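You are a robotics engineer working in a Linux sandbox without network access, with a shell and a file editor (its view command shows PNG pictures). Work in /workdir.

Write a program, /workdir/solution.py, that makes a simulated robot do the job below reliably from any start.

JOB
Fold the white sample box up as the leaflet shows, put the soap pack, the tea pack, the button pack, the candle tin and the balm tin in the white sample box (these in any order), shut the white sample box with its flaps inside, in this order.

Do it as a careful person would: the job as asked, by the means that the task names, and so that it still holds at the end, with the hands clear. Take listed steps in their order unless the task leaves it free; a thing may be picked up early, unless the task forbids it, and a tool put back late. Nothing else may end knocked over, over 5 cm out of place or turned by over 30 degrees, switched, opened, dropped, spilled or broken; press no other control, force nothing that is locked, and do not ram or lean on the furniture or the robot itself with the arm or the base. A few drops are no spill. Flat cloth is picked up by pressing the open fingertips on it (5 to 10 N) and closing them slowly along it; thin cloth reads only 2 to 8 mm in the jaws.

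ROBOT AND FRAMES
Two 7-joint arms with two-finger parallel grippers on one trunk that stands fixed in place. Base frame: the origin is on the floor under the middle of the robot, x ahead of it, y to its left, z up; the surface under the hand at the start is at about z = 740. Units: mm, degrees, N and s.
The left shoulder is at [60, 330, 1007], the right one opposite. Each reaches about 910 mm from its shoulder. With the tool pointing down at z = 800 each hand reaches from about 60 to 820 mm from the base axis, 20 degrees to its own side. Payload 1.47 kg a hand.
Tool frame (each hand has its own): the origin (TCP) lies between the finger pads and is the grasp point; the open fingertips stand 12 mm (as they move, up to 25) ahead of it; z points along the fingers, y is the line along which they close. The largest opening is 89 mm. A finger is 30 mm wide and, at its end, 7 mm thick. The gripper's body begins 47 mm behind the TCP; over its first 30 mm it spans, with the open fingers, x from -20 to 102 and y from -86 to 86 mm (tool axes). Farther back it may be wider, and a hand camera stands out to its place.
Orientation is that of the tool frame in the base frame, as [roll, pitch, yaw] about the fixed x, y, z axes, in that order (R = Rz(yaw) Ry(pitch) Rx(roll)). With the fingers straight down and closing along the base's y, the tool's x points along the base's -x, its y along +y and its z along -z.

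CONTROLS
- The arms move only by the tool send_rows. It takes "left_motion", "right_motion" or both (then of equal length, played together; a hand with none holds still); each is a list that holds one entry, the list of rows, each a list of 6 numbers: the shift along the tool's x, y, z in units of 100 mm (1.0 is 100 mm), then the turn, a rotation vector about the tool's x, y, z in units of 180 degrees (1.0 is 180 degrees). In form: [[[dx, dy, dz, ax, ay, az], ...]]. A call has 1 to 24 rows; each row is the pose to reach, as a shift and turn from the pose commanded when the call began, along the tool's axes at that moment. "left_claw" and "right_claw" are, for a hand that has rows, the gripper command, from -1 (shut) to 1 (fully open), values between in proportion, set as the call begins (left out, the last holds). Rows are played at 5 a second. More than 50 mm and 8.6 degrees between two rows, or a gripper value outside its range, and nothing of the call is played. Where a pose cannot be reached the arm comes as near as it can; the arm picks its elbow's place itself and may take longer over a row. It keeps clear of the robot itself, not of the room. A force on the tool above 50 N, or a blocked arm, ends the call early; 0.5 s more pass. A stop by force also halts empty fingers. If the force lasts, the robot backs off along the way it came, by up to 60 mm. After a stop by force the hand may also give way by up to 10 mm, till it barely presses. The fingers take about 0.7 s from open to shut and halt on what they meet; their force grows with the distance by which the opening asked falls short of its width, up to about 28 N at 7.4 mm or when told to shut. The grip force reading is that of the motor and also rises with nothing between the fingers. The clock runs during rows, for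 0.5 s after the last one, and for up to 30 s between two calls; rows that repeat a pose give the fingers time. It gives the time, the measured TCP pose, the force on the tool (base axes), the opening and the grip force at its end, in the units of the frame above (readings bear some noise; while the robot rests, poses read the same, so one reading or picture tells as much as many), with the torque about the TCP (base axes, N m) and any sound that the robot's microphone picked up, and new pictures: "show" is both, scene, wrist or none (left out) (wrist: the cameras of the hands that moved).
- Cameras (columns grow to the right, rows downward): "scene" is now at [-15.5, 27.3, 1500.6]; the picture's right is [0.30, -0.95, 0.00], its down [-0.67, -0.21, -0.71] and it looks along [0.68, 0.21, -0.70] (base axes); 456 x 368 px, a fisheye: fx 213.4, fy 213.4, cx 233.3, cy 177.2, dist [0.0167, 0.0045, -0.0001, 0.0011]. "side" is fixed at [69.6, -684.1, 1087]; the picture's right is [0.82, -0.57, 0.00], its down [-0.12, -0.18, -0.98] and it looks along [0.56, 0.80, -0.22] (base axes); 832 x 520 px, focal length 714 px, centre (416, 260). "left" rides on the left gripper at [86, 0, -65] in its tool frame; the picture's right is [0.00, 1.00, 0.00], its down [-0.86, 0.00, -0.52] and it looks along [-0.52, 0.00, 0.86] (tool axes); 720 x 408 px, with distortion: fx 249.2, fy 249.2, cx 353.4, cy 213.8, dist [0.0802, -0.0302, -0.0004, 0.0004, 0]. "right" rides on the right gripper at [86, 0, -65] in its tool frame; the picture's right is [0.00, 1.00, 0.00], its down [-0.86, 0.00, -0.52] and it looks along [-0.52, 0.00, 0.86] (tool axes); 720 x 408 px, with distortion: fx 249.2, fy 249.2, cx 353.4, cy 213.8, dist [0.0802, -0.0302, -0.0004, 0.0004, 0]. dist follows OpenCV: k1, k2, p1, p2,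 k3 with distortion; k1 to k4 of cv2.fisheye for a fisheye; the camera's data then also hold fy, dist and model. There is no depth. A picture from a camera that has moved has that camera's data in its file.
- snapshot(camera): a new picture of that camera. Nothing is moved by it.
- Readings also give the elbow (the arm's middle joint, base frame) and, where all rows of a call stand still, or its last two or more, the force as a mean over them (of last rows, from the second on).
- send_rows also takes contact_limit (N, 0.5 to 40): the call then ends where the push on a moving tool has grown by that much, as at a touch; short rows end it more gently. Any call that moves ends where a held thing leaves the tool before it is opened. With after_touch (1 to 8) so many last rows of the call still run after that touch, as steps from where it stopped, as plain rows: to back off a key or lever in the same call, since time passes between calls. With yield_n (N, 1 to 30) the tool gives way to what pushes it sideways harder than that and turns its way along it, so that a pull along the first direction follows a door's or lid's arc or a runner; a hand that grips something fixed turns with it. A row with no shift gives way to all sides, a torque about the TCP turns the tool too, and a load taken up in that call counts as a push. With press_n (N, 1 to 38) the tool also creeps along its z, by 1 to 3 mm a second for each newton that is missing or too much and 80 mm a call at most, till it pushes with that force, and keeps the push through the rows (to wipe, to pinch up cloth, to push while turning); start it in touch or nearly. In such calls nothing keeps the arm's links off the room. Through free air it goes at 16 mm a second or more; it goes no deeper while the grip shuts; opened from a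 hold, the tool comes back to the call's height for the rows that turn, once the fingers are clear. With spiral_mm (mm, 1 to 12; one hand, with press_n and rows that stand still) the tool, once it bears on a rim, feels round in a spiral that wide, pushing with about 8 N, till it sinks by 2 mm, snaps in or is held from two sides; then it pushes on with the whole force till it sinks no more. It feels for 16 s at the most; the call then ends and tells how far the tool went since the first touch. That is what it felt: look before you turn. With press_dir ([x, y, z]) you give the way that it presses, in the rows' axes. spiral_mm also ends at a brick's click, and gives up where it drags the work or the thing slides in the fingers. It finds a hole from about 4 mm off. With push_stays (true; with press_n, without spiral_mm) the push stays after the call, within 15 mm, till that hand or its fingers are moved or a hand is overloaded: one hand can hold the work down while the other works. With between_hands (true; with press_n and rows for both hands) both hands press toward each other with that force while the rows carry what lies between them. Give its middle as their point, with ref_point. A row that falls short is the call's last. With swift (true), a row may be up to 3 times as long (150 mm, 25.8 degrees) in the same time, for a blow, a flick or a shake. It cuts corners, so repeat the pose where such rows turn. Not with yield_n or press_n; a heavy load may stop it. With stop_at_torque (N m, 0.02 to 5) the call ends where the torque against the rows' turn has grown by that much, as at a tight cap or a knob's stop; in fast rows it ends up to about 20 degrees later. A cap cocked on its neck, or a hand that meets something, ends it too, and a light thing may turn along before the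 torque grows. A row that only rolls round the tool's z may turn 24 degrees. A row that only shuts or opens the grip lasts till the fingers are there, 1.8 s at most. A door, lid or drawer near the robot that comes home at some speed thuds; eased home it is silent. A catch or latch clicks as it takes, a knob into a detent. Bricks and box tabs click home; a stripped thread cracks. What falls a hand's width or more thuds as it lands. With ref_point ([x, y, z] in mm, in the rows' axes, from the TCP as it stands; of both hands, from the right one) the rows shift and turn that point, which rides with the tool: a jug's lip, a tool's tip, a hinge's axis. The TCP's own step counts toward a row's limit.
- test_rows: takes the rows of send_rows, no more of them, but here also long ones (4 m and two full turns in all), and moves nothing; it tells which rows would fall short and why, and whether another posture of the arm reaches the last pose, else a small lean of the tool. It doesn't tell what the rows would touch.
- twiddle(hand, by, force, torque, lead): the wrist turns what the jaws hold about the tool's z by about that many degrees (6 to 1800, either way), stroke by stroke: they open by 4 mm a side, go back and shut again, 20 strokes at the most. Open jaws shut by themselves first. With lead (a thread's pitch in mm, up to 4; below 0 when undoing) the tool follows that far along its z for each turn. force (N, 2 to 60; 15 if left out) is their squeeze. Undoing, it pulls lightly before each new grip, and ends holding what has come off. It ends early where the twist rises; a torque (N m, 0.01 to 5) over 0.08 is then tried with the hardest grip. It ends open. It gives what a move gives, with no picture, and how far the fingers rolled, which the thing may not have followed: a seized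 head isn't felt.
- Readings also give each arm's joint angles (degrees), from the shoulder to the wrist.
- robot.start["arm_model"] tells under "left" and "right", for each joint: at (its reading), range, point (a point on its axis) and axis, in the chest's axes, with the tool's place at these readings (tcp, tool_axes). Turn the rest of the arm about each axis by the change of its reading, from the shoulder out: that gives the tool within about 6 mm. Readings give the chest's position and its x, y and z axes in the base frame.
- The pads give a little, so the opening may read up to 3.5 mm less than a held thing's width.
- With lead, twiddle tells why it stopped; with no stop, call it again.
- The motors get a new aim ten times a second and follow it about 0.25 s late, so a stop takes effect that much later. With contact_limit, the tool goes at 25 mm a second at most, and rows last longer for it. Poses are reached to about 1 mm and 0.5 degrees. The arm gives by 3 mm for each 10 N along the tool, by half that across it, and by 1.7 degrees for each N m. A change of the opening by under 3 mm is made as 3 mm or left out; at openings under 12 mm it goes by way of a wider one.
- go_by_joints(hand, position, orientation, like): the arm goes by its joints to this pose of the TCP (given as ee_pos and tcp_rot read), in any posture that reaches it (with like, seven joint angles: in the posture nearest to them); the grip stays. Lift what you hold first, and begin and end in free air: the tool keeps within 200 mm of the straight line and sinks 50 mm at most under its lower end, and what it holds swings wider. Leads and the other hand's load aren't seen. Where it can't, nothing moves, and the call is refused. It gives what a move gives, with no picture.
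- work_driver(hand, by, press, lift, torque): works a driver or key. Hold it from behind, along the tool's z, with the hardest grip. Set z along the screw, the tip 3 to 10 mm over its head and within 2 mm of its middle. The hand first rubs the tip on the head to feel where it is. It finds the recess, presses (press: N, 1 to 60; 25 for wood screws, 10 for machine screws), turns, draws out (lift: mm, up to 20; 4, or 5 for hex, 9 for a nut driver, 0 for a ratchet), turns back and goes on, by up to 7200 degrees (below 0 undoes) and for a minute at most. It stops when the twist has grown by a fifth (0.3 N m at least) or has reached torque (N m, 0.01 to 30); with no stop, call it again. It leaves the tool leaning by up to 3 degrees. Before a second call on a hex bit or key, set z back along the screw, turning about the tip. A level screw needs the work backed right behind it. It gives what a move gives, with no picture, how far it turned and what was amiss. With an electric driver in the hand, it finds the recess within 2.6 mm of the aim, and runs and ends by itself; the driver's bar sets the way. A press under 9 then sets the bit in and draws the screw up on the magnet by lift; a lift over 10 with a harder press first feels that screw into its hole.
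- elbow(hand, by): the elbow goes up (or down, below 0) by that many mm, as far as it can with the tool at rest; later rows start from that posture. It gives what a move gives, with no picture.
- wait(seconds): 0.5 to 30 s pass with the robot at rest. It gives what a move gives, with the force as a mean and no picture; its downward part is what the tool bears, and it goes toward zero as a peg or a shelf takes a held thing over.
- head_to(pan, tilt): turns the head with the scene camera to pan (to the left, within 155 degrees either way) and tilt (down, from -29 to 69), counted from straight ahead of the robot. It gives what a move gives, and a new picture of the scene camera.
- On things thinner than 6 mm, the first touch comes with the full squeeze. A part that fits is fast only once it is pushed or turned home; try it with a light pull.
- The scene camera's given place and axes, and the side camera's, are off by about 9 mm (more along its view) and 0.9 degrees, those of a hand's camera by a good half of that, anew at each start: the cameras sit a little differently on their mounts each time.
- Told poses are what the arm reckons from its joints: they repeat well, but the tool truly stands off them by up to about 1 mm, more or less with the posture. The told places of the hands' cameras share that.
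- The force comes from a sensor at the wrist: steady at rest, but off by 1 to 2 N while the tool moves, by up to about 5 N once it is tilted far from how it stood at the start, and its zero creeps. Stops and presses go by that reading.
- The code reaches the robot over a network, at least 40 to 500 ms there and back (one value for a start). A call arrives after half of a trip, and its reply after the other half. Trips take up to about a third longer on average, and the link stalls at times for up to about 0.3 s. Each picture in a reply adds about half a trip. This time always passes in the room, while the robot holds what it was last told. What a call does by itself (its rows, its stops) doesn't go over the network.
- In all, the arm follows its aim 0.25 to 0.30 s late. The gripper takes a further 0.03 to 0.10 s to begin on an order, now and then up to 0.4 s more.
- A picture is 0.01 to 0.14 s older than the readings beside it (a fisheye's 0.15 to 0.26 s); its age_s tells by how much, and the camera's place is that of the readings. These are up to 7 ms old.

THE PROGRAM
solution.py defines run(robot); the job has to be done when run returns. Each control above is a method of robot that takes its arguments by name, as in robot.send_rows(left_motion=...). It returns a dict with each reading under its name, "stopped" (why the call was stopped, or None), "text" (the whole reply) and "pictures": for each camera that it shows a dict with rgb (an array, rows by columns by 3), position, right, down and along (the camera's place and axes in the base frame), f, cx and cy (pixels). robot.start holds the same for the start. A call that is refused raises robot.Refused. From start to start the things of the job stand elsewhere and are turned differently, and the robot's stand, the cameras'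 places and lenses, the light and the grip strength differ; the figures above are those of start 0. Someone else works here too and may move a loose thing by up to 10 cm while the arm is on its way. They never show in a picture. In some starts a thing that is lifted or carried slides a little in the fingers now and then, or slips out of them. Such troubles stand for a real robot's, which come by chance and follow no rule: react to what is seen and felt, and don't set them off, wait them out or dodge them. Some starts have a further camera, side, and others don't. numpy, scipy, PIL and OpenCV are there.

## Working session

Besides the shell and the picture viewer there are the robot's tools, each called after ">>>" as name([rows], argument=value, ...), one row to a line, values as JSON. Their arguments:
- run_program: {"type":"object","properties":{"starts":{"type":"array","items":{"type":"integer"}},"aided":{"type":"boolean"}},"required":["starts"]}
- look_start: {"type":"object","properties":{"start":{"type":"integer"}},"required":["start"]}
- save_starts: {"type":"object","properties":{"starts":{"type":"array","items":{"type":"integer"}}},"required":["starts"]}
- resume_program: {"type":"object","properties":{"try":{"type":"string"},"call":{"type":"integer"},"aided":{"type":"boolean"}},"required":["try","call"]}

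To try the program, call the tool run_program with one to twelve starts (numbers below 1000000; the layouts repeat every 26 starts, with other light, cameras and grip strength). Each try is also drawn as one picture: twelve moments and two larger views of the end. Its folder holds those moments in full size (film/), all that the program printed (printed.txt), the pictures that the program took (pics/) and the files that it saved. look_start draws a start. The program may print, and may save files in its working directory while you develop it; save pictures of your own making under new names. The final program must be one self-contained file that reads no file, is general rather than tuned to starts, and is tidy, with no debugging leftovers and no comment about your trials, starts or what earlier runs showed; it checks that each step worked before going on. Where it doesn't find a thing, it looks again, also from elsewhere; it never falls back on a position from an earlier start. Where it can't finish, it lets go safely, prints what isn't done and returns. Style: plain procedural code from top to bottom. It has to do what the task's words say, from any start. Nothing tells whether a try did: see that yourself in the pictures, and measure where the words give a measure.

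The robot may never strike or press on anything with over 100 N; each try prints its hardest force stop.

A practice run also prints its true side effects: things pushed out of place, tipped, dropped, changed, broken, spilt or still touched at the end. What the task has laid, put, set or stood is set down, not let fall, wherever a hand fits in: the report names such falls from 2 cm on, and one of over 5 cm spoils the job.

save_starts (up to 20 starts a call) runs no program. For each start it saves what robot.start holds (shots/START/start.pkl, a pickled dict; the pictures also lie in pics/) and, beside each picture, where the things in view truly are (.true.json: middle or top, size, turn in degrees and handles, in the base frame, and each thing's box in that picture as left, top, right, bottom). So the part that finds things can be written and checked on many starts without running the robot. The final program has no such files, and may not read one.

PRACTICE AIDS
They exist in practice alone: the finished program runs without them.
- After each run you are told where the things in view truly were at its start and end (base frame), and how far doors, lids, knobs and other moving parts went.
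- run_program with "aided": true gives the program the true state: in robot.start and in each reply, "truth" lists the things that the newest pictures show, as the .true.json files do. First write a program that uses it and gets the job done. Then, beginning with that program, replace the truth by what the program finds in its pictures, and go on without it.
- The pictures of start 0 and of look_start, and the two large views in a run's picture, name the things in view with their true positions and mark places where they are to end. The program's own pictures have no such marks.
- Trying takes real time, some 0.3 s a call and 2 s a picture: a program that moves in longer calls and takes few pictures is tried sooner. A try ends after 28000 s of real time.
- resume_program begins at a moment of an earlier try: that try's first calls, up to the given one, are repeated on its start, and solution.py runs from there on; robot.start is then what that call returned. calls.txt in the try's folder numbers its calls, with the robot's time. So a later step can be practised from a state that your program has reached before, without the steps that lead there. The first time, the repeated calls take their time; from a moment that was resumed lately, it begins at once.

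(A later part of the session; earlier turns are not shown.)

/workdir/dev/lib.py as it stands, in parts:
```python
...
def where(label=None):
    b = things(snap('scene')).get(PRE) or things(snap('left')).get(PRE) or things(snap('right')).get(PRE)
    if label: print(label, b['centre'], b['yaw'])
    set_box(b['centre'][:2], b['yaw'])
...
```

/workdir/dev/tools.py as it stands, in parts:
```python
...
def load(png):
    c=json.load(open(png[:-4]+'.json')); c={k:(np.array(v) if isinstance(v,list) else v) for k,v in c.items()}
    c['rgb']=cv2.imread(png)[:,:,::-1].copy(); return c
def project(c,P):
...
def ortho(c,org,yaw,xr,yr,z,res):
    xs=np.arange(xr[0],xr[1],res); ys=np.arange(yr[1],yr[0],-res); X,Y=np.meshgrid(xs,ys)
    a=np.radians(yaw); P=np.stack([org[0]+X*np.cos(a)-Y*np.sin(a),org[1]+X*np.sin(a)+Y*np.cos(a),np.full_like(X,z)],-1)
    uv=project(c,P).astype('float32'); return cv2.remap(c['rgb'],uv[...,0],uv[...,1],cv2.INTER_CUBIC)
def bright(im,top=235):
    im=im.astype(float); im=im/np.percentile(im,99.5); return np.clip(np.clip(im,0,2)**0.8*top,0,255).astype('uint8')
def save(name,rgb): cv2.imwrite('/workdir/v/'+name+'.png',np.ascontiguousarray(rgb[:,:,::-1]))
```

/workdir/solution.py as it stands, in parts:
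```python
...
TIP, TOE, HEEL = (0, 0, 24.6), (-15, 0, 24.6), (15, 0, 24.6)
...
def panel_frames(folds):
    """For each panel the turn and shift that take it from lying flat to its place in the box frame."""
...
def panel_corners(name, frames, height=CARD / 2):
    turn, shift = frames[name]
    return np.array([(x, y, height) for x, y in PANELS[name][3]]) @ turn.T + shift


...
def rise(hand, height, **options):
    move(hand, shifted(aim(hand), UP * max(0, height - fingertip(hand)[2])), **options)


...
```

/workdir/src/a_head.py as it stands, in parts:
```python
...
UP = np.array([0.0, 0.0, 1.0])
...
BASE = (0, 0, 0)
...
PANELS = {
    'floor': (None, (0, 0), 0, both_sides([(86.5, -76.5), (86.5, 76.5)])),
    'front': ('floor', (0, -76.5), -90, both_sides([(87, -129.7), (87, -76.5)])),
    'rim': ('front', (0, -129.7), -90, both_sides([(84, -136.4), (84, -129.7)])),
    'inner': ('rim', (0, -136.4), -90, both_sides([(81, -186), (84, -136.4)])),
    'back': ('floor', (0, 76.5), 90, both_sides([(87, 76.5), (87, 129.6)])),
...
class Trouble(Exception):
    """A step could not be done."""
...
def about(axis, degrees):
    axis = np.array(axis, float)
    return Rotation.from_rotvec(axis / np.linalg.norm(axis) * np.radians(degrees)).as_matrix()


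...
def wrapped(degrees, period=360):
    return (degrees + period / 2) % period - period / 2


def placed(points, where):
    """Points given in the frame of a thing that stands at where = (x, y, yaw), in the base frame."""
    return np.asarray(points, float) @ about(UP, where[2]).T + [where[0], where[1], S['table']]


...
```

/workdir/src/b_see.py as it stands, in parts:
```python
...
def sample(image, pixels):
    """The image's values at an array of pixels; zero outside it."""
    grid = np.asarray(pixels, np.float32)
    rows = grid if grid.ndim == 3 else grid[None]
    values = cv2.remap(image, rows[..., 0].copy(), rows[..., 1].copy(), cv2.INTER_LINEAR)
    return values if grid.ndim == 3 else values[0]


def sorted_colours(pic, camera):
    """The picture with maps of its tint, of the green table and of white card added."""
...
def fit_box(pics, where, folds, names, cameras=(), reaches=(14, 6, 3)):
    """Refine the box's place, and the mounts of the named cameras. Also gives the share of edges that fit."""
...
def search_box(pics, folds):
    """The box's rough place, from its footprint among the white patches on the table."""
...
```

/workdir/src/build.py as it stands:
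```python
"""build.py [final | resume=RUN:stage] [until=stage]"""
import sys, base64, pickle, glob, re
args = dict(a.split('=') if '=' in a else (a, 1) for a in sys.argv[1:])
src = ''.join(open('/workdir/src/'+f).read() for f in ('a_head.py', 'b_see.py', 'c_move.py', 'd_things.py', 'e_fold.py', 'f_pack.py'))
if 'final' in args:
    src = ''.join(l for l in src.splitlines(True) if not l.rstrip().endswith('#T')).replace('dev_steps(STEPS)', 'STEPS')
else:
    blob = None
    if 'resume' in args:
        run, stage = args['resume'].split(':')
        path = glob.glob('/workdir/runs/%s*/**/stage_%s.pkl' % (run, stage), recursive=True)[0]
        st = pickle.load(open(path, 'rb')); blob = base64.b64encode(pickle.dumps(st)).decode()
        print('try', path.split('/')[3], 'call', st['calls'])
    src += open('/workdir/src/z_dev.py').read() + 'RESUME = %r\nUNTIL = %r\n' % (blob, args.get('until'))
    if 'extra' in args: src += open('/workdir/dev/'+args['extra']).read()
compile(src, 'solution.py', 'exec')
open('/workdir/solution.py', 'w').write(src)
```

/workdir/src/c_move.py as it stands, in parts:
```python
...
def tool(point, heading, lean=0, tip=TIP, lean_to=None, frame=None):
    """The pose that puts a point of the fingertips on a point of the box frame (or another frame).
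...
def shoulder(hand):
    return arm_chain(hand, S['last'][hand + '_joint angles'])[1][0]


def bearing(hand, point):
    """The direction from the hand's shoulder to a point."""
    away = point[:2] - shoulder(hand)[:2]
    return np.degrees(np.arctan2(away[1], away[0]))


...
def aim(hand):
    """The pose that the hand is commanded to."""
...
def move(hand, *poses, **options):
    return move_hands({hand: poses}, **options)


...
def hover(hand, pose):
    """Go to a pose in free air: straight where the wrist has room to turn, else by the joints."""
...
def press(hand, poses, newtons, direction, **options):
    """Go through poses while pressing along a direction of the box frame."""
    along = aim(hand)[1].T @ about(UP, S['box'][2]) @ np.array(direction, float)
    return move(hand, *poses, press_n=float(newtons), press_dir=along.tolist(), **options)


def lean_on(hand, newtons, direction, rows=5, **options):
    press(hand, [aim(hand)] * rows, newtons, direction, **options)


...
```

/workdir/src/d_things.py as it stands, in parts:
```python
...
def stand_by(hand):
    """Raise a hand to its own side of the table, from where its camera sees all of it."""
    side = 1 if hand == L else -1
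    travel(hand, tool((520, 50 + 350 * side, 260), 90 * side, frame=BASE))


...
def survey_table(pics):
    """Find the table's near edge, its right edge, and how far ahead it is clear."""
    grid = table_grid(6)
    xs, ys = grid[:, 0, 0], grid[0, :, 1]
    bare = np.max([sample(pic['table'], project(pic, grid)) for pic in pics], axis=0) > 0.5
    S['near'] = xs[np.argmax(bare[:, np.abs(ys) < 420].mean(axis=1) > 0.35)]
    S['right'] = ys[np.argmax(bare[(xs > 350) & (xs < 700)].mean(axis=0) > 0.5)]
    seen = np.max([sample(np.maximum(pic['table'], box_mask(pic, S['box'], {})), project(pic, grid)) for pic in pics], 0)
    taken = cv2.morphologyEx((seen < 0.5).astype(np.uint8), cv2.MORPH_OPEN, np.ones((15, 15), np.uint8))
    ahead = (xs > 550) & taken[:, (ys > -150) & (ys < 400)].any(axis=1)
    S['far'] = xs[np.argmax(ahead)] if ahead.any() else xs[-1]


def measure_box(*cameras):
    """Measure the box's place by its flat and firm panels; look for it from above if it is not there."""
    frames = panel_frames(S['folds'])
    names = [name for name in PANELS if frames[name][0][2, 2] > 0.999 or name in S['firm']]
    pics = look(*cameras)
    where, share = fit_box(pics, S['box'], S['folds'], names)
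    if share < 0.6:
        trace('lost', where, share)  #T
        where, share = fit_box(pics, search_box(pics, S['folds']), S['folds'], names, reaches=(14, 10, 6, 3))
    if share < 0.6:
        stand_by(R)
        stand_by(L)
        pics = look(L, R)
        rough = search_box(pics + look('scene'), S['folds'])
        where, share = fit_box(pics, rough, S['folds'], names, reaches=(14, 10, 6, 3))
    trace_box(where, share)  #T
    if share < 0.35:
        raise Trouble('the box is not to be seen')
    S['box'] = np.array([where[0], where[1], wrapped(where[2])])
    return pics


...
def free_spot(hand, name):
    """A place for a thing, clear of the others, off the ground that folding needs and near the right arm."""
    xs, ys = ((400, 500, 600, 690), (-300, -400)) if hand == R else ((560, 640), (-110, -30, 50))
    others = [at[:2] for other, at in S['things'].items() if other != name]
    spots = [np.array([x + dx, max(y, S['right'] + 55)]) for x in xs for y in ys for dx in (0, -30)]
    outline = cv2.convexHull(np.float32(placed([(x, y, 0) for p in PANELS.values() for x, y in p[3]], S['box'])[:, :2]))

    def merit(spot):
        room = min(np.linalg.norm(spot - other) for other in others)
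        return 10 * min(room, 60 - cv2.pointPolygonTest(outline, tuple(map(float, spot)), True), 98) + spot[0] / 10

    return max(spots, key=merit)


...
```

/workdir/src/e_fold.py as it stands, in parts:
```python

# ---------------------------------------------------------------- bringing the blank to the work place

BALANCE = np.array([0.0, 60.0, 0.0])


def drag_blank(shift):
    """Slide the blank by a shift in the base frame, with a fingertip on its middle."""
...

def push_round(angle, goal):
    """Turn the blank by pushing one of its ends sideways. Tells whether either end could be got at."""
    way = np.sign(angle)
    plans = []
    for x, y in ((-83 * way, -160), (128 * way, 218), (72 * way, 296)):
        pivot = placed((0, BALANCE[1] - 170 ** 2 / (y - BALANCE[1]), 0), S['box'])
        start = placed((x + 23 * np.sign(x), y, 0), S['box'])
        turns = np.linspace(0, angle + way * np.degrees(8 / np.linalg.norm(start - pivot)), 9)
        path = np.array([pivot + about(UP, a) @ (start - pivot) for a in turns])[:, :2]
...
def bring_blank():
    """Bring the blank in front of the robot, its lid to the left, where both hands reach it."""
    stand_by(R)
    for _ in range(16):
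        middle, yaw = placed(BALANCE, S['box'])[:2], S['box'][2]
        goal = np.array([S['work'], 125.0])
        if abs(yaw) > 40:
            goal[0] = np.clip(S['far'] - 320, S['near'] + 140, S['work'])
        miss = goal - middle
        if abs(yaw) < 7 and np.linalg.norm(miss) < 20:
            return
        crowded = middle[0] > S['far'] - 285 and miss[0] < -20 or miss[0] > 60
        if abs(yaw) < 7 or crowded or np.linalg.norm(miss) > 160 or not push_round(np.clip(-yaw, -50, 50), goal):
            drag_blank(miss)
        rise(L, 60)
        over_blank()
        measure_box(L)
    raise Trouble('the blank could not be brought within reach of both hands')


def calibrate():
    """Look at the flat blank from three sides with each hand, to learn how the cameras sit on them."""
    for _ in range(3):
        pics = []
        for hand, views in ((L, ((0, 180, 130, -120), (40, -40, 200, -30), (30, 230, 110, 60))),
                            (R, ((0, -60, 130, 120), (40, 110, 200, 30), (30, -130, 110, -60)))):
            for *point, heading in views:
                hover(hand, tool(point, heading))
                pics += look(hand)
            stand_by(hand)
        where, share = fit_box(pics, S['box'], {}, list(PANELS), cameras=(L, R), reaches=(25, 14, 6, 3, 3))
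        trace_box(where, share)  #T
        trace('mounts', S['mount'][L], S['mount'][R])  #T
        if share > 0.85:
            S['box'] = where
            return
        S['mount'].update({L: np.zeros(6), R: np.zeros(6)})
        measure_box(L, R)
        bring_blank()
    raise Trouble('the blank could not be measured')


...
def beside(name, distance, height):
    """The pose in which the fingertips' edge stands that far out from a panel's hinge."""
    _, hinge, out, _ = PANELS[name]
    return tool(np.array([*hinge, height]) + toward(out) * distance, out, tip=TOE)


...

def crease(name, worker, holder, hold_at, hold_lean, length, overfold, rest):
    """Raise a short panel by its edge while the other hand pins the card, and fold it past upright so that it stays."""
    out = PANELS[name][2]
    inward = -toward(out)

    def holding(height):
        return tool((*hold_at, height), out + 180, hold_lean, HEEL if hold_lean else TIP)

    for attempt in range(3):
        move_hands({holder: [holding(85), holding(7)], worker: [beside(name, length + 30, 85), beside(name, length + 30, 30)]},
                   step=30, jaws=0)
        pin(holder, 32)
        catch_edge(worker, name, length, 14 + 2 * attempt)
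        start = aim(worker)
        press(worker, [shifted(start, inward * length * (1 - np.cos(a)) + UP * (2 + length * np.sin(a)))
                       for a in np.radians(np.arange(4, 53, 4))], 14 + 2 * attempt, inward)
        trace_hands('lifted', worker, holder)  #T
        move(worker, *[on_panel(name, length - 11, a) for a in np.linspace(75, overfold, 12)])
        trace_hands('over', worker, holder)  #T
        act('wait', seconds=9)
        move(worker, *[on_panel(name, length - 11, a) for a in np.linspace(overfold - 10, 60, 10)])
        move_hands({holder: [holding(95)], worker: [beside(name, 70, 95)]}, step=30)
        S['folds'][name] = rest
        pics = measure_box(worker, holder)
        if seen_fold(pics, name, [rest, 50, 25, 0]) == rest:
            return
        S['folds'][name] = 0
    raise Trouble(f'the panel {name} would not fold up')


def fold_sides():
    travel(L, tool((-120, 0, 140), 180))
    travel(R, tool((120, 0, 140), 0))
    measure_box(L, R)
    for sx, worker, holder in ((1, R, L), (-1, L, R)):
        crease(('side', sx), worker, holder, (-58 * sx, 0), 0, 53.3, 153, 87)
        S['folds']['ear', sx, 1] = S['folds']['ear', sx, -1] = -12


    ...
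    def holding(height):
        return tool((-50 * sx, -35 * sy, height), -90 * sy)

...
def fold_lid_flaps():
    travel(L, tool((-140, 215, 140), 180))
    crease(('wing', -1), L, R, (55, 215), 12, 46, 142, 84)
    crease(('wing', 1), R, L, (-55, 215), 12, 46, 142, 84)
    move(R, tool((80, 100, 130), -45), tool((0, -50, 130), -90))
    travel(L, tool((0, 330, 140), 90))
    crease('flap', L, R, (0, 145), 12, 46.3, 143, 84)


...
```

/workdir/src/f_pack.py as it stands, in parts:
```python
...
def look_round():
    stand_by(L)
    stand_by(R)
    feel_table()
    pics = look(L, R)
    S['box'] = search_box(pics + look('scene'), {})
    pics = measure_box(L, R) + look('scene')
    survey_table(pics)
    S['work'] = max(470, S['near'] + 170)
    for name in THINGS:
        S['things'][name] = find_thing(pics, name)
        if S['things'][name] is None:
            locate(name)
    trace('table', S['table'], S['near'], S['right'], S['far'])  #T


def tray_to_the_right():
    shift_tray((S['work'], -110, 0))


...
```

>>> resume_program(try="037_start2", call=141)

```text
start 2: the program ran to its end; ended at 318 s after 42 calls; force stops 0; side effects: none; picture: runs/039_start2/film.png
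truly, at the start (base frame, mm): white sample box middle [526.0, 308.0, 741.0], turned 76.0 degrees; soap pack middle [533.0, 99.0, 749.0], turned 114.0 degrees; white sample box inside top [524.0, 308.0, 743.0], turned 76.0 degrees; tea pack middle [625.0, -1.0, 749.0], turned -108.0 degrees; button pack middle [730.0, 57.0, 748.0], turned 46.0 degrees; candle tin middle [731.0, -41.0, 749.0], turned 116.0 degrees; balm tin middle [840.0, -19.0, 749.0], turned 24.0 degrees; white sample box left back ear middle [400.0, 222.0, 741.0], turned to 0.0 degrees (shut 90.0, open 0.0); cap rail middle [644.0, -705.0, 749.0], turned -179.0 degrees; white sample box left side middle [499.0, 198.0, 741.0], turned to -0.0 degrees (shut 90.0, open 0.0); white sample box left lid wing middle [303.0, 257.0, 741.0], turned to 0.0 degrees (shut 90.0, open 0.0); white sample box back wall middle [425.0, 332.0, 741.0], turned to -0.0 degrees (shut 90.0, open 0.0); white sample box lid middle [330.0, 355.0, 741.0], turned to -0.0 degrees (shut 90.0, open 0.0); cap rail middle [644.0, -767.0, 749.0], turned -180.0 degrees; long strip middle [644.0, -833.0, 779.0], turned -180.0 degrees; white sample box left front ear middle [599.0, 174.0, 741.0], turned to -0.0 degrees (shut 90.0, open 0.0)
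truly, at the end (base frame, mm): white sample box middle [469.0, 62.0, 741.0], turned 0.0 degrees; soap pack middle [689.0, -403.0, 749.0], turned 66.0 degrees; white sample box inside top [469.0, 64.0, 743.0], turned 0.0 degrees; tea pack middle [689.0, -301.0, 749.0], turned -136.0 degrees; button pack middle [566.0, -400.0, 748.0], turned 8.0 degrees; candle tin middle [567.0, -300.0, 749.0], turned 96.0 degrees; balm tin middle [468.0, -300.0, 749.0], turned 10.0 degrees; white sample box right side middle [582.0, 63.0, 742.0], turned to 0.2 degrees (shut 90.0, open 0.0); white sample box left side middle [356.0, 62.0, 742.0], turned to 0.2 degrees (shut 90.0, open 0.0); white sample box right back ear middle [582.0, 165.0, 742.0], turned to 0.2 degrees (shut 90.0, open 0.0); white sample box left back ear middle [356.0, 165.0, 742.0], turned to 0.2 degrees (shut 90.0, open 0.0); white sample box right front ear middle [582.0, -40.0, 742.0], turned to 0.3 degrees (shut 90.0, open 0.0); white sample box left front ear middle [356.0, -40.0, 742.0], turned to 0.3 degrees (shut 90.0, open 0.0); white sample box back wall middle [469.0, 166.0, 742.0], turned to 0.0 degrees (shut 90.0, open 0.0); white sample box front wall middle [469.0, -41.0, 742.0], turned to 0.1 degrees (shut 90.0, open 0.0); white sample box right lid wing middle [571.0, 267.0, 742.0], turned to 0.0 degrees (shut 90.0, open 0.0)
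truly, parts that move: white sample box left back ear turns from 90 (shut) to 0 (open) degrees: 0 at the start, 0 to 0.2 on the way, 0.2 at the end; white sample box left side turns from 90 (shut) to 0 (open) degrees: -0 at the start, -0 to 0.2 on the way, 0.2 at the end; white sample box left lid wing turns from 90 (shut) to 0 (open) degrees: 0 at the start, 0 to 0 on the way, 0 at the end; white sample box back wall turns from 90 (shut) to 0 (open) degrees: -0 at the start, -0 to -0 on the way, 0 at the end; white sample box lid turns from 90 (shut) to 0 (open) degrees: -0 at the start, -0 to -0 on the way, -0 at the end; white sample box left front ear turns from 90 (shut) to 0 (open) degrees: -0 at the start, -0 to 0.3 on the way, 0.3 at the end; white sample box lid flap turns from 90 (shut) to 0 (open) degrees: 0 at the start, 0 to 0 on the way, 0 at the end; white sample box right lid wing turns from 90 (shut) to 0 (open) degrees: 0 at the start, 0 to 0 on the way, 0 at the end
== fold_sides @141 t=284 cpu 1
ear -1 1 100 lean 0 (70, 'the arm would meet the other arm')
ear -1 1 100 lean 15 ok
ear -1 1 152 lean 0 (50, 'the arm would meet the other arm')
ear -1 1 152 lean 15 ok
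ear 1 1 100 lean 0 (70, 'the arm would meet the other arm')
ear 1 1 100 lean 15 ok
ear 1 1 152 lean 0 (40, 'the arm would meet the other arm')
ear 1 1 152 lean 15 ok
ear 1 -1 100 lean 0 (70, 'the arm would meet the other arm')
ear 1 -1 100 lean 15 ok
ear 1 -1 152 lean 0 (50, 'the arm would meet the other arm')
ear 1 -1 152 lean 15 ok
ear -1 -1 100 lean 0 (70, 'the arm would meet the other arm')
ear -1 -1 100 lean 15 ok
ear -1 -1 152 lean 0 (40, 'the arm would meet the other arm')
ear -1 -1 152 lean 15 ok
square ok
bent 20 ok
roll 20 (70, 'the arm would meet the other arm')
bent 28 ok
roll 28 ok
flap (60, 'the arm would meet the other arm')
flap20 ok
back ok
shut ok
shut8 ok
wing -1 out12 over (20, 'the arm would meet the other arm')
wing -1 out12 start ok
wing -1 side16 over (50, 'the arm would meet the other arm')
wing -1 side16 start ok
wing 1 out12 over (70, 'the arm would meet the other arm')
wing 1 out12 start (-60, 'the arm is stretched')
wing 1 side16 over (60, 'the arm would meet the other arm')
wing 1 side16 start (-60, 'the arm is stretched')
== end @183 t=314 cpu 1
```

```bash
cd /workdir/src; python3 - <<'E'
s=open('e_fold.py').read()
s=s.replace("def crease(name, worker, holder, hold_at, hold_lean, length, overfold, rest):","def crease(name, worker, holder, hold_at, length, overfold, rest):")
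s=s.replace("out + 180, hold_lean, HEEL if hold_lean else TIP)","out + 180, 18, lean_to=90 if holder == L else -90)")
s=s.replace("""holder: [holding(85), holding(7)], worker: [beside(name, length + 30, 85), beside(name, length + 30, 30)]},
                   step=30, jaws=0)""","""holder: [holding(85), holding(9)], worker: [beside(name, length + 16, z) for z in (85, 30)]},
                   step=30, jaws=0)""")
s=s.replace("(-58 * sx, 0), 0, 53.3","(-58 * sx, 0), 53.3")
s=s.replace("(55, 215), 12,","(52, 215),").replace("(-55, 215), 12,","(-52, 215),").replace("(0, 145), 12,","(0, 155),")
old=s[s.index("        goal = np.array([S['work'], 125.0])"):s.index("        rise(L, 60)\n        over_blank")]
new='''        goal = np.array([S['work'], 85.0 if abs(yaw) < 7 else 160.0])
        if abs(yaw) > 40:
            goal[0] = np.clip(S['far'] - 320, S['near'] + 140, S['work'])
        miss = goal - middle
        if abs(yaw) < 7 and np.linalg.norm(miss) < 20:
            return
        crowded = middle[0] > S['far'] - 285 and miss[0] < -20 or miss[0] > 60 or np.linalg.norm(miss) > 160
        if abs(yaw) < 7 or crowded or not any(push_round(np.clip(-yaw, -most, most), goal) for most in (50, 30)):
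            drag_blank(miss)
'''
s=s.replace(old,new)
open('e_fold.py','w').write(s)
s=open('f_pack.py').read()
s=s.replace("S['work'], -110, 0","S['work'], -125, 0")
open('f_pack.py','w').write(s)
E
cat > ../dev/t5.py <<'E'
import sys; sys.path.insert(0,'/workdir')
import solution as s, numpy as np, json, glob, pickle
S=s.S
s.shoulder=lambda h: np.array([60,330 if h=='left' else -330,1007.])
log=[]
for n in ('hover','move','lean_on','press','rise','stand_by','trace_hands','measure_box'): setattr(s,n,lambda *a,**k:None)
s.aim=lambda h:(np.zeros(3),np.eye(3))
d0=s.drag_blank; p0=s.push_round
def d(sh): log.append('d%.0f'%np.linalg.norm(sh)); d0(sh)
def p(a,g):
    r=p0(a,g)
    if r: log.append('p%.0f'%a)
    return r
s.drag_blank=d; s.push_round=p
for near,far in ((226,850),(290,700),(226,690),(290,850)):
  print(near,far)
  for yaw in (-60,-40,-20,-10,10,28,60,90,124,178,-170,-120):
    S.update(table=740,near=near,far=far,work=max(470,near+170),box=np.array([550,200,yaw],float)); log.clear()
    try: s.bring_blank(); r='ok'
    except s.Trouble: r='FAIL'
    print('  ',yaw,r,' '.join(log))
E
python3 build.py resume=037:fold_sides; python3 ../dev/t5.py
```

```text
try 037_start2 call 141
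226 850
   -60 ok d149 p50 d103 p10 d79
   -40 ok d146 p40 d130
   -20 ok d139 p20 d93
   -10 ok p10 d186
   10 ok p-10 d178
   28 ok p-28 d153
   60 ok p-50 d63 p-10 d76
   90 ok p-50 p-40 d113
   124 ok p-30 p-50 d138 p-44 d99
   178 ok p-50 d190 p-30 p-50 p-48 d146
   -170 ok p30 p50 p50 d234 p40 d184
   -120 ok d132 p50 p50 d187 p20 d94
290 700
   -60 FAIL d186 d18 d4 d5 d5 d5 d5 d5 d5 d5 d5 d5 d5 d5 d5 d5
   -40 FAIL d146 d1 d5 d5 d5 d5 d5 d5 d5 d5 d5 d5 d5 d5 d5 d5
   -20 FAIL d139 d1 d5 d5 d5 d5 d5 d5 d5 d5 d5 d5 d5 d5 d5 d5
   -10 ok d134 p10 d80
   10 ok d121 p-10 d77
   28 FAIL d106 d1 d5 d5 d5 d5 d5 d5 d5 d5 d5 d5 d5 d5 d5 d5
   60 FAIL d98 d1 d5 d5 d5 d5 d5 d5 d5 d5 d5 d5 d5 d5 d5 d5
   90 FAIL d72 d2 d5 d5 d5 d5 d5 d5 d5 d5 d5 d5 d5 d5 d5 d5
   124 FAIL d71 d2 d5 d5 d5 d5 d5 d5 d5 d5 d5 d5 d5 d5 d5 d5
   178 FAIL d120 p-30 d63 p-30 d70 d2 d5 d5 d5 d5 d5 d5 d5 d5 d5 d5
   -170 FAIL d132 p30 d64 p30 d93 p30 d94 p50 d180 d12 d5 d5 d5 d5 d5 d5
   -120 FAIL d172 p30 d96 p50 d175 d7 d5 d5 d5 d5 d5 d5 d5 d5 d5 d5
226 690
   -60 ok d242 d74 p50 d196 p10 d81
   -40 ok d146 d1 d5 p40 d100
   -20 ok d139 p20 d82
   -10 ok d134 p10 d80
   10 ok d121 p-10 d77
   28 FAIL d106 d1 d5 d5 d5 d5 d5 d5 d5 d5 d5 d5 d5 d5 d5 d5
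   60 ok d146 p-50 d200 p-10 d83
   90 FAIL d126 p-50 d178 d10 d5 d5 d5 d5 d5 d5 d5 d5 d5 d5 d5 d5
   124 ok d130 p-30 d68 p-50 p-44 d240 d72
   178 ok d179 p-30 p-50 p-50 d183 p-48 d200 d32
   -170 ok d191 p50 d173 p50 p50 d328 d160 p20 d81
   -120 ok d232 d64 p50 p50 d330 d162 p20 d81
290 850
   -60 ok d149 p50 d103 p10 d79
   -40 ok d146 p40 d130
   -20 ok d139 p20 d93
   -10 ok p10 d186
   10 ok p-10 d178
   28 ok p-28 d153
   60 ok p-50 d63 p-10 d76
   90 ok p-50 p-40 d113
   124 ok p-30 p-50 d138 p-44 d99
   178 ok p-50 d190 p-30 p-50 p-48 d312 d144
   -170 ok p30 p50 p50 d234 p40 d184
   -120 ok d132 p50 p50 d187 p20 d112
```

```bash
cd /workdir; cat dev/tools.py | head -50; python3 - <<'E'
import json,glob
for s in range(26):
    T={}
    for f in glob.glob('shots/%d/pics/*.true.json'%s):
        t=json.load(open(f)); t=t.get('things',t) if isinstance(t,dict) else t
        for x in t: T[x['name']]=x
    b=T['white sample box']
    print(s,[round(v) for v in b['centre'][:2]],round(b['yaw']),[(n,[round(v) for v in x['centre']],round(x.get('yaw',0)),[round(v) for v in x.get('size',[])]) for n,x in T.items() if 'leaflet' in n][:1])
E
```

```text
import numpy as np, cv2, json
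def load(png):
    c=json.load(open(png[:-4]+'.json')); c={k:(np.array(v) if isinstance(v,list) else v) for k,v in c.items()}
    c['rgb']=cv2.imread(png)[:,:,::-1].copy(); return c
def project(c,P):
    P=np.asarray(P,float)-c['position']
    x,y,z=P@c['right'],P@c['down'],P@c['along']
    m=c.get('model'); fy=c.get('fy',c['f'])
    if m=='fisheye':
        r=np.hypot(x,y)+1e-9; t=np.arctan2(r,z); k=c['dist']
        td=t*(1+k[0]*t**2+k[1]*t**4+k[2]*t**6+k[3]*t**8); u,v=x/r*td,y/r*td
    else:
        z=np.maximum(z,1e-3); u,v=x/z,y/z
        if m=='radial':
            k1,k2,p1,p2,k3=c['dist']; r2=u*u+v*v; bad=r2>3.0; g=1+k1*r2+k2*r2*r2+k3*r2**3
            u,v=u*g+2*p1*u*v+p2*(r2+2*u*u), v*g+p1*(r2+2*v*v)+2*p2*u*v
            u=np.where(bad,1e3,u)
    return np.stack([c['cx']+c['f']*u,c['cy']+fy*v],-1)
def ortho(c,org,yaw,xr,yr,z,res):
    xs=np.arange(xr[0],xr[1],res); ys=np.arange(yr[1],yr[0],-res); X,Y=np.meshgrid(xs,ys)
    a=np.radians(yaw); P=np.stack([org[0]+X*np.cos(a)-Y*np.sin(a),org[1]+X*np.sin(a)+Y*np.cos(a),np.full_like(X,z)],-1)
    uv=project(c,P).astype('float32'); return cv2.remap(c['rgb'],uv[...,0],uv[...,1],cv2.INTER_CUBIC)
def bright(im,top=235):
    im=im.astype(float); im=im/np.percentile(im,99.5); return np.clip(np.clip(im,0,2)**0.8*top,0,255).astype('uint8')
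def save(name,rgb): cv2.imwrite('/workdir/v/'+name+'.png',np.ascontiguousarray(rgb[:,:,::-1]))
0 [523, 194] 32 []
1 [481, 86] 37 []
2 [526, 308] 76 []
3 [539, 283] 17 []
4 [613, 259] -2 []
5 [531, 154] 108 []
6 [603, 156] -3 []
7 [595, 222] 11 []
8 [548, 175] 103 []
9 [518, 163] 64 []
10 [628, 168] 2 []
11 [520, 192] 68 []
12 [534, 253] 178 []
13 [572, 226] 23 []
14 [556, 205] 22 []
15 [492, 57] 69 []
16 [522, 226] 71 []
17 [512, 49] 124 []
18 [491, 38] -40 []
19 [512, 206] 79 []
20 [644, 177] 21 []
21 [454, 133] 20 []
22 [576, 212] -20 []
23 [630, 327] -2 []
24 [506, 137] 87 []
25 [548, 235] 52 []
```

```bash
cd /workdir; cat > dev/t6.py <<'E'
import sys; sys.path.insert(0,'/workdir/dev')
from tools import *
import glob
tiles=[]
for s in range(26):
    f=glob.glob('/workdir/shots/%d/pics/*scene.png'%s)[0]; c=load(f)
    im=bright(ortho(c,(0,0),-90,(-650,650),(150,1050),740,5.0))
    im=np.ascontiguousarray(im)
    for x in (470,700): cv2.line(im,(0,int((1050-x)/5)),(260,int((1050-x)/5)),(255,0,0),1)
    cv2.line(im,(130,0),(130,180),(255,0,0),1)
    cv2.putText(im,str(s),(3,14),0,0.5,(255,255,0),1); tiles.append(im)
tiles+= [tiles[0]*0]*4
save('m',np.vstack([np.hstack(tiles[i*6:i*6+6]) for i in range(5)]))
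E
python3 dev/t6.py
```

```text
(no output)
```

View /workdir/v/m.png

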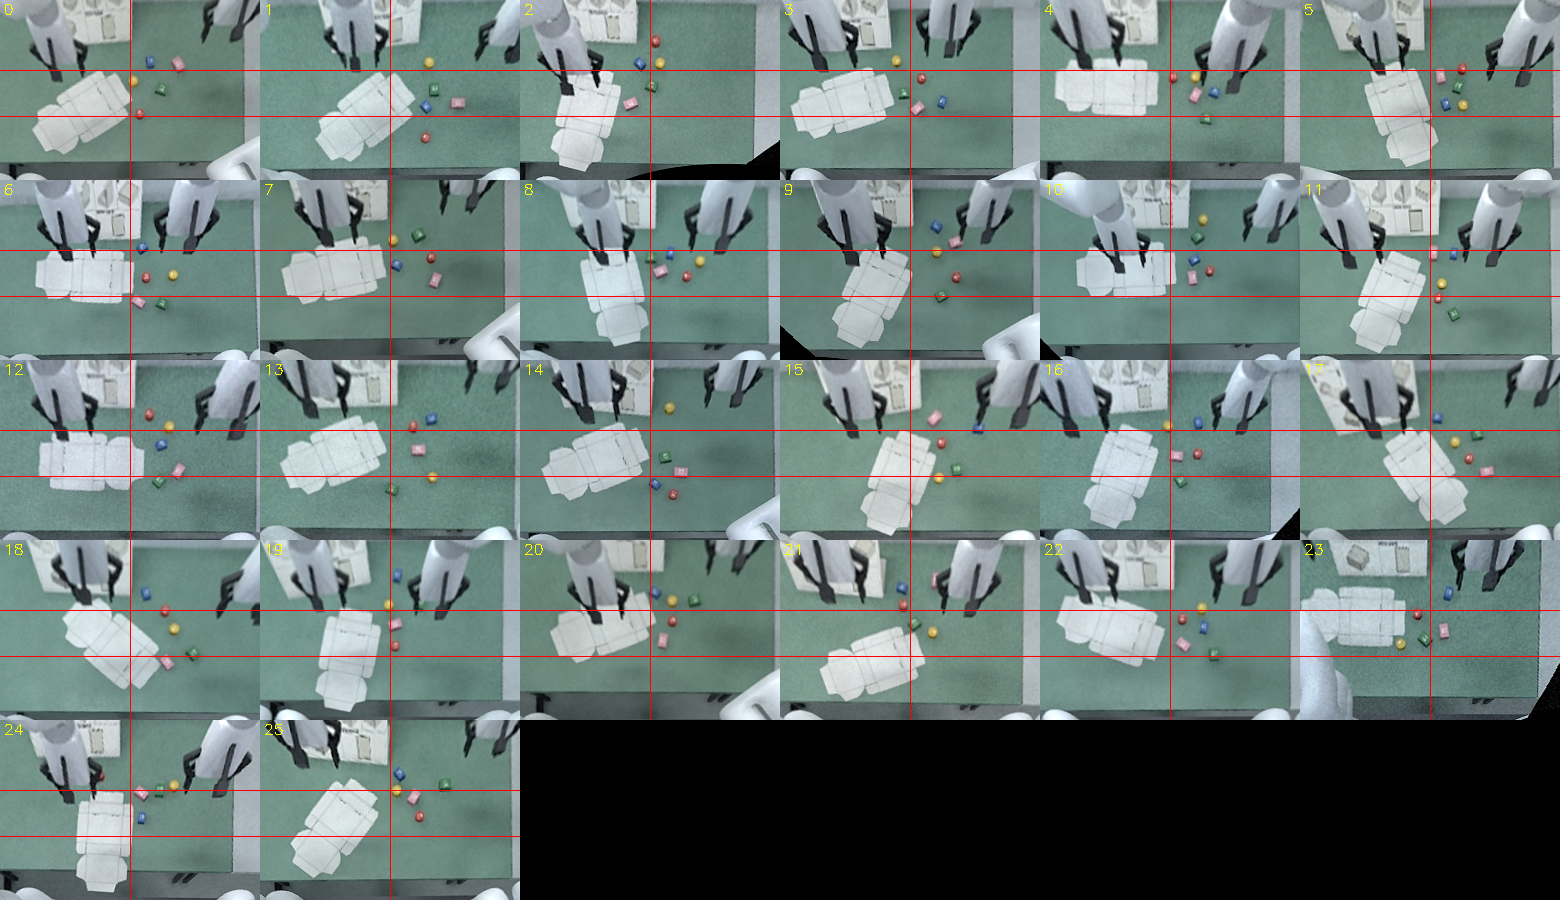

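```bash
cd /workdir/src; python3 - <<'E'
s=open('e_fold.py').read()
old=s[s.index('def push_round'):s.index('def calibrate')]
new='''def plan_pushes(where, angle, margin):
    """The ways to turn a blank at where by pushing an end sideways: the finger's path, the turns, the end place."""
    way = np.sign(angle)
    outline = placed(FLAT, where)
    for x, y in ((-83 * way, -160), (128 * way, 218), (72 * way, 296)):
        pivot = placed((0, BALANCE[1] - 170 ** 2 / (y - BALANCE[1]), 0), where)
        start = placed((x + 23 * np.sign(x), y, 0), where)
        turns = np.linspace(0, angle + way * np.degrees(8 / np.linalg.norm(start - pivot)), 7)
        points = np.vstack([start, placed(BALANCE, where), placed((0, 0, 0), where), outline]) - pivot
        swept = np.array([pivot + points @ about(UP, a).T for a in turns])[..., :2]
        path, reach = swept[:, 0], np.linalg.norm(swept[:, 0] - shoulder(L)[:2], axis=1)
        room = min(path[:, 0].min() - S['near'] - 25, S['far'] - 70 - path[:, 0].max(), reach.min() - 290,
                   705 - reach.max(), swept[:, 1, 0].min() - S['near'] - 100, S['far'] - 20 - swept[..., 0].max(),
                   swept[..., 0].min() - 140, swept[..., 1].min() + 245)
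        if room > margin:
            yield path, turns, np.r_[swept[-1, 2], where[2] + angle]


def push_round(path, turns):
    ahead = bearing(L, path[3])
    heading = ahead + wrapped(S['box'][2] + turns[3] - ahead, 180) - turns[3]
    hover(L, tool((*path[0], 100), heading, frame=BASE))
    move(L, tool((*path[0], 6), heading, frame=BASE), jaws=0)
    lean_on(L, 3, -UP)
    offset = aim(L)[0] - tool((*path[0], 0), heading, frame=BASE)[0]
    poses = [tool(np.r_[point, 0] + offset, heading + a, frame=BASE) for point, a in zip(path, turns)]
    press(L, poses[1:], 3, -UP, step=15)


def turn_blank(goal):
    """Turn the blank toward straight; or first slide it to where there is room for that."""
    shifts = [(0, 0)] + [(x, y) for x in range(-200, 201, 40) for y in range(-240, 241, 40)]
    plans = []
    for angle in {np.clip(-S['box'][2], -most, most) for most in (50, 25)}:
        for shift in shifts:
            for path, turns, end in plan_pushes(S['box'] + [*shift, 0], angle, 20 * any(shift)):
                cost = 150 * any(shift) + np.hypot(*shift) + np.linalg.norm(end[:2] - goal) / 2 - 8 * abs(angle)
                plans.append((cost, shift, path, turns, end))
    if not plans:
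        raise Trouble('there is no room to turn the blank')
    _, shift, path, turns, end = min(plans, key=lambda plan: plan[0])
    if any(shift):
        drag_blank(shift)
    else:
        push_round(path, turns)
        S['box'] = end


def bring_blank():
    """Bring the blank in front of the robot, its lid to the left, where both hands reach it."""
    stand_by(R)
    goal = np.array([S['work'], 25.0])
    for _ in range(16):
        if abs(S['box'][2]) > 7:
            turn_blank(goal)
        elif np.linalg.norm(goal - S['box'][:2]) > 20:
            drag_blank(goal - S['box'][:2])
        else:
            return
        rise(L, 60)
        middle = placed(BALANCE, S['box'])
        hover(L, tool((min(middle[0] + 20, 620), middle[1] - 50, 220), -90, frame=BASE))
        measure_box(L)
    raise Trouble('the blank could not be brought within reach of both hands')


'''
s=s.replace(old,new)
s=s.replace("BALANCE = np.array([0.0, 60.0, 0.0])\n\n\n","\n")
s=s.replace("# ---------------------------------------------------------------- bringing the blank to the work place\n\n\n","# ---------------------------------------------------------------- bringing the blank to the work place\n\n")
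open('e_fold.py','w').write(s)
s=open('a_head.py').read()
s=s.replace("\nS = {}\n","""
# The flat blank's corners, and the middle of its weight.
FLAT = np.array([(x, y, 0) for panel in PANELS.values() for x, y in panel[3]])
BALANCE = np.array([0.0, 60.0, 0.0])

S = {}
""")
open('a_head.py','w').write(s)
s=open('d_things.py').read()
s=s.replace("placed([(x, y, 0) for p in PANELS.values() for x, y in p[3]], S['box'])","placed(FLAT, S['box'])")
open('d_things.py','w').write(s)
s=open('../dev/t5.py').read()
s=s[:s.index('def p(a,g)')]+'''def p(path,turns): log.append('p%.0f'%turns[-1])
s.drag_blank=d; s.push_round=p
import time
for near,far in ((226,850),(290,780),(226,690),(290,850)):
  print(near,far); t=time.time()
  for yaw in (-60,-40,-20,-10,10,28,60,90,124,178,-170,-120):
    S.update(table=740,near=near,far=far,work=max(470,near+170),box=np.array([550,200,yaw],float)); log.clear()
    try: s.bring_blank(); r='ok'
    except s.Trouble: r='FAIL'
    print('  ',yaw,r,' '.join(log), end=';')
  print(time.time()-t)
'''
open('../dev/t5.py','w').write(s)
E
python3 build.py resume=037:fold_sides; python3 ../dev/t5.py
```

```text
try 037_start2 call 141
226 850
   -60 ok d144 p51 p11 d130;   -40 ok p41 d245 d77;   -20 ok p21 d188;   -10 ok p11 d185;   10 ok p-11 d177;   28 ok p-29 d153;   60 ok p-51 p-11 d123;   90 ok p-51 p-41 d120;   124 ok d80 p-51 p-26 d120 p-50 d155;   178 ok p-26 p-51 p-51 d89 p-51 d197 d29;   -170 ok d57 p51 p26 d126 p51 p26 d40 p21 d225 d57;   -120 ok d80 p51 p51 p21 d371 d203 d35;4.320106506347656
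290 780
   -60 FAIL ;   -40 FAIL ;   -20 ok d40 p21 d179;   -10 ok p11 d189 d21;   10 ok p-11 d177;   28 ok d57 p-29 d124;   60 FAIL ;   90 FAIL d57 p-51;   124 FAIL d80 p-51 p-26;   178 FAIL d165 p-51 d89 p-51 p-26;   -170 FAIL p26 d89 p51 p51;   -120 FAIL d179 p51 p26;4.11841893196106
226 690
   -60 FAIL ;   -40 FAIL ;   -20 ok d144 p21 d89;   -10 ok d89 p11 d136;   10 ok d89 p-11 d216 d48;   28 FAIL ;   60 FAIL ;   90 FAIL ;   124 FAIL ;   178 FAIL d89 p-26;   -170 FAIL d89 p26;   -120 FAIL ;2.2385172843933105
290 850
   -60 ok d126 p51 d57 p11 d136;   -40 ok p41 d245 d77;   -20 ok p21 d188;   -10 ok p11 d185;   10 ok p-11 d177;   28 ok p-29 d153;   60 ok p-51 d40 p-11 d94;   90 ok p-51 d126 p-41 d170;   124 ok d80 p-51 p-26 d253 p-26 d113 p-25 d114;   178 ok p-26 p-51 p-51 d89 p-51 d197 d29;   -170 ok d57 p51 d57 p51 p51 d89 p21 d187;   -120 ok d80 p51 p51 d57 p21 d321 d153;4.625354528427124
```

```bash
cd /workdir/src; python3 - <<'E'
s=open('e_fold.py').read()
old=s[s.index("        room = min(path[:, 0].min()"):s.index("        if room > margin:")]
new='''        room = min(path[:, 0].min() - S['near'] - 25, room_at(path).min() - 70, reach.min() - 290, 705 - reach.max(),
                   swept[:, 1, 0].min() - S['near'] - 90, room_at(swept).min() - 10,
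                   swept[..., 0].min() - 130, swept[..., 1].min() + 255)
'''
s=s.replace(old,new)
s=s.replace("range(-200, 201, 40) for y in range(-240, 241, 40)","range(-200, 201, 25) for y in range(-240, 241, 40)").replace("20 * any(shift)","15 * any(shift)")
open('e_fold.py','w').write(s)
s=open('d_things.py').read()
old=s[s.index("    ahead = (xs > 550)"):s.index("def measure_box")]
new='''    taken[xs < 550] = 0
    S['room'] = cv2.distanceTransform(1 - taken, cv2.DIST_L2, 3) * 6


def room_at(points):
    """How far points are from whatever stands at the back of the table."""
    return sample(S['room'], (points[..., ::-1] - [-750, 100]) / 6)


'''
s=s.replace(old,new).replace("its right edge, and how far ahead it is clear.","its right edge, and what stands at its back.")
open('d_things.py','w').write(s)
s=open('f_pack.py').read()
s=s.replace(", S['right'], S['far'])",", S['right'])")
open('f_pack.py','w').write(s)
s=open('../dev/t5.py').read()
s=s[:s.index('import time')]+'''import time, cv2
sys.path.insert(0,'/workdir/dev'); from tools import save
tiles=[]
for st in range(26):
    start=pickle.load(open('/workdir/shots/%d/start.pkl'%st,'rb'))
    S.update(table=740.,mount={c:np.zeros(6) for c in ('left','right','scene')},folds={})
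    pics=[s.sorted_colours(start['pictures'][c],c) for c in ('left','right','scene')]
    S['box']=s.search_box(pics,{}); S['box'],_=s.fit_box(pics[:2],S['box'],{},list(s.PANELS),reaches=(14,10,6,3))
    s.survey_table(pics); S['work']=max(470,S['near']+170); log.clear(); b=S['box'].copy()
    try: s.bring_blank(); r='ok'
    except s.Trouble: r='FAIL'
    print(st,b.round(),S['near'],S['right'],r,' '.join(log))
    tiles.append(np.clip(S['room'],0,255).astype('uint8')[::-1,::-1])
tiles+=[tiles[0]*0]*4
save('m',np.dstack([np.vstack([np.hstack(tiles[i*6:i*6+6]) for i in range(5)])]*3))
'''
open('../dev/t5.py','w').write(s)
E
python3 build.py resume=037:fold_sides; python3 ../dev/t5.py
```

```text
try 037_start2 call 141
0 [521. 190.  32.] 232.0 -564.0 ok p-33 d146
1 [478.  84.  37.] 202.0 -690.0 ok p-38 d113
2 [528. 306.  76.] 226.0 -516.0 ok p-51 p-27 d191 d23
3 [540. 285.  16.] 202.0 -504.0 ok p-17 d253 d85
4 [622. 254.  -2.] 232.0 -564.0 ok d275 d107
5 [534. 152. 108.] 196.0 -606.0 ok d47 p-51 p-51 p-9 d177
6 [604. 152.  -4.] 172.0 -642.0 ok d184
7 [594. 214.  10.] 250.0 -564.0 ok p-11 d234 d66
8 [547. 169. 104.] 232.0 -612.0 ok d50 p-51 p-26 d94 p-30 d123
9 [516. 162.  64.] 196.0 -606.0 ok p-51 p-15 d137
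10 [627. 165.   3.] 226.0 -660.0 ok d211 d43
11 [521. 191.  68.] 172.0 -612.0 ok p-51 p-19 d142
12 [537. 255. 177.] 190.0 -624.0 ok p-51 p-51 p-51 p-29 d153
13 [568. 220.  23.] 202.0 -618.0 ok p-24 d181
14 [555. 209.  21.] 190.0 -612.0 ok p-22 d217 d49
15 [499.  50.  68.] 190.0 -684.0 ok p-26 d50 p-44 d119
16 [529. 230.  70.] 196.0 -510.0 ok p-51 p-21 d150
17 [511.  49. 124.] 196.0 -654.0 ok p-51 d200 p-51 d85 p-25 d90
18 [482.  38. -40.] 184.0 -654.0 ok p41 d142
19 [511. 212.  78.] 244.0 -552.0 ok p-51 d50 p-29 d107
20 [645. 178.  21.] 286.0 -612.0 ok p-22 d253 d85
21 [454. 130.  21.] 232.0 -564.0 ok p-22 d128
22 [579. 208. -20.] 196.0 -594.0 ok d25 p21 d195 d27
23 [631. 328.  -3.] 256.0 -540.0 ok d343 d176
24 [505. 136.  87.] 292.0 -510.0 ok p-51 d189 p-38 d104
25 [547. 234.  52.] 244.0 -612.0 ok p-51 d152
```

>>> resume_program(try="037_start2", call=141, aided=true)

```text
start 2: the program ran to its end; ended at 440 s after 58 calls; force stops 1, the hardest at 50 N; side effects: none; picture: runs/040_start2/film.png
truly, at the start (base frame, mm): white sample box middle [526.0, 308.0, 741.0], turned 76.0 degrees; soap pack middle [533.0, 99.0, 749.0], turned 114.0 degrees; white sample box inside top [524.0, 308.0, 743.0], turned 76.0 degrees; tea pack middle [625.0, -1.0, 749.0], turned -108.0 degrees; button pack middle [730.0, 57.0, 748.0], turned 46.0 degrees; candle tin middle [731.0, -41.0, 749.0], turned 116.0 degrees; balm tin middle [840.0, -19.0, 749.0], turned 24.0 degrees; white sample box left back ear middle [400.0, 222.0, 741.0], turned to 0.0 degrees (shut 90.0, open 0.0); cap rail middle [644.0, -705.0, 749.0], turned -179.0 degrees; white sample box left side middle [499.0, 198.0, 741.0], turned to -0.0 degrees (shut 90.0, open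 0.0); white sample box left lid wing middle [303.0, 257.0, 741.0], turned to 0.0 degrees (shut 90.0, open 0.0); white sample box back wall middle [425.0, 332.0, 741.0], turned to -0.0 degrees (shut 90.0, open 0.0); white sample box lid middle [330.0, 355.0, 741.0], turned to -0.0 degrees (shut 90.0, open 0.0); cap rail middle [644.0, -767.0, 749.0], turned -180.0 degrees; long strip middle [644.0, -833.0, 779.0], turned -180.0 degrees; white sample box left front ear middle [599.0, 174.0, 741.0], turned to -0.0 degrees (shut 90.0, open 0.0)
truly, at the end (base frame, mm): white sample box middle [461.0, 60.0, 742.0], turned -1.0 degrees; soap pack middle [689.0, -403.0, 749.0], turned 66.0 degrees; white sample box inside top [461.0, 61.0, 743.0], turned -1.0 degrees; tea pack middle [689.0, -301.0, 749.0], turned -136.0 degrees; button pack middle [566.0, -400.0, 748.0], turned 8.0 degrees; candle tin middle [567.0, -300.0, 749.0], turned 96.0 degrees; balm tin middle [468.0, -300.0, 749.0], turned 10.0 degrees; white sample box right side middle [550.0, 58.0, 768.0], turned to 83.7 degrees (shut 90.0, open 0.0); white sample box left side middle [374.0, 61.0, 768.0], turned to 89.1 degrees (shut 90.0, open 0.0); white sample box right front ear middle [548.0, -45.0, 768.0], turned to -0.8 degrees (shut 90.0, open 0.0); white sample box right back ear middle [553.0, 160.0, 768.0], turned to -0.9 degrees (shut 90.0, open 0.0); white sample box left front ear middle [362.0, -39.0, 768.0], turned to -19.9 degrees (shut 90.0, open 0.0); white sample box front wall middle [458.0, -44.0, 742.0], turned to 0.0 degrees (shut 90.0, open 0.0); white sample box left back ear middle [366.0, 162.0, 768.0], turned to -19.8 degrees (shut 90.0, open 0.0); white sample box back wall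 middle [463.0, 163.0, 742.0], turned to -0.0 degrees (shut 90.0, open 0.0); white sample box wall top middle [458.0, -74.0, 742.0], turned to -0.0 degrees (shut 90.0, open 0.0)
truly, parts that move: white sample box left back ear turns from 90 (shut) to 0 (open) degrees: 0 at the start, -39.5 to 0.2 on the way, -19.8 at the end; white sample box left side turns from 90 (shut) to 0 (open) degrees: -0 at the start, -0 to 149.5 on the way, 89.1 at the end; white sample box left lid wing turns from 90 (shut) to 0 (open) degrees: 0 at the start, 0 to 0 on the way, 0 at the end; white sample box back wall turns from 90 (shut) to 0 (open) degrees: -0 at the start, -0 to 0.2 on the way, -0 at the end; white sample box lid turns from 90 (shut) to 0 (open) degrees: -0 at the start, -0 to -0 on the way, -0 at the end; white sample box left front ear turns from 90 (shut) to 0 (open) degrees: -0 at the start, -39.6 to 0.3 on the way, -19.9 at the end; white sample box lid flap turns from 90 (shut) to 0 (open) degrees: 0 at the start, 0 to 0 on the way, 0 at the end; white sample box right lid wing turns from 90 (shut) to 0 (open) degrees: 0 at the start, 0 to 0 on the way, 0 at the end
== fold_sides @141 t=284 cpu 0
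box [468.7  61.3   0.1] 1.00 err [-0.3 -0.7  0.1]  @147
  lifted r [125.9  -2.2  45.5] F[ 5. -1.  3.] l [-59.7  -0.8   3.2] F[-2.  1. 34.] 
  over r [69.4  0.4 29.3] F[ 4. -2.  9.] l [-59.8  -0.8   3.2] F[-1.  1. 34.] 
box [464.   62.5  -0.6] 1.00 err [-0.  -0.5  0.4] RS=84 @160
  lifted l [-133.5    0.8   42.5] F[-8.  1.  5.] r [58.2  0.5  2.9] F[ 2. -2. 30.] 
  over l [-66.7  -0.3  27.3] F[-9.  2. 15.] r [58.2  0.5  2.9] F[ 2. -2. 30.] 
box [460.2  60.3  -1.3] 0.97 err [-0.8 -0.7 -0.3] LS=87 LF=-13 LB=-13 @173
  lifted l [-62.9  -0.5  43.6] F[-0.  1.  2.] r [58.1  0.5  2.9] F[ 0. -3. 32.] 
  over l [-68.1   0.1  24.3] F[-10.   3.  12.] r [58.1  0.5  2.9] F[ 1. -2. 31.] 
miss @184 right 3.7 0.1 [ 20.  25.  17. 108.  12.  38.  28.] 
box [455.6  58.   -1.6] 0.95 err [-0.4 -2.  -0.6] LS=89 LF=-20 LB=-20 @186
STOP @192 stopped in row 3 (left hand): the force on the tool passed its limit at 50 N (the readings are from after the 
  lifted l [-64.8  -0.7  43.9] F[-1. -1.  1.] r [59.9  1.1  3.8] F[ 0. -1.  4.] 
  over l [-64.7  -0.1  23.9] F[-5.  2.  8.] r [59.8  0.9  3.8] F[-0. -1.  3.] 
miss @197 right 3.3 1.8 [ 19.  23.  18. 112.  13.  34.  27.] 
box [460.3  58.4  -1.3] 0.95 err [-0.7 -1.6 -0.3]  @199
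Not done: the panel ('side', -1) would not fold up
```

```bash
cd /workdir; ls runs/040_start2/pics | grep png | tr '\n' ' '; ls runs/040_start2/pics | head -4; cat > dev/off.py <<'E'
import sys; sys.path.insert(0,'/workdir'); sys.path.insert(0,'/workdir/dev')
import solution as s, numpy as np, json, glob, pickle, cv2
from tools import load, save, bright
S=s.S
def state(run,stage):
    S.update(pickle.load(open(glob.glob('/workdir/runs/%s*/stage_%s.pkl'%(run,stage))[0],'rb')))
def pic(run,name):
    f=glob.glob('/workdir/runs/%s*/pics/%s*.png'%(run,name))[0]
    return s.sorted_colours(load(f), f[:-4].split('_')[-1])
def overlay(p,where=None,folds=None):
    im=np.ascontiguousarray(bright(p['rgb'])); fr=s.panel_frames(S['folds'] if folds is None else folds)
    for n in s.PANELS:
        px=s.project(p,s.placed(s.panel_corners(n,fr),S['box'] if where is None else where))
        cv2.polylines(im,[np.round(px*8).astype(np.int32)],True,(255,0,0),1,shift=3)
    return im
def classes(p): return (np.dstack([p['card'],np.maximum(p['table']*.6,p['card']),p['card']])*255).astype('uint8')
E
```

```text
183_left.png 184_right.png 198_right.png 199_left.png 212_left.png 214_right.png 227_left.png 228_right.png 242_left.png 243_right.png 183_left.json
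183_left.png
184_right.json
184_right.png
```

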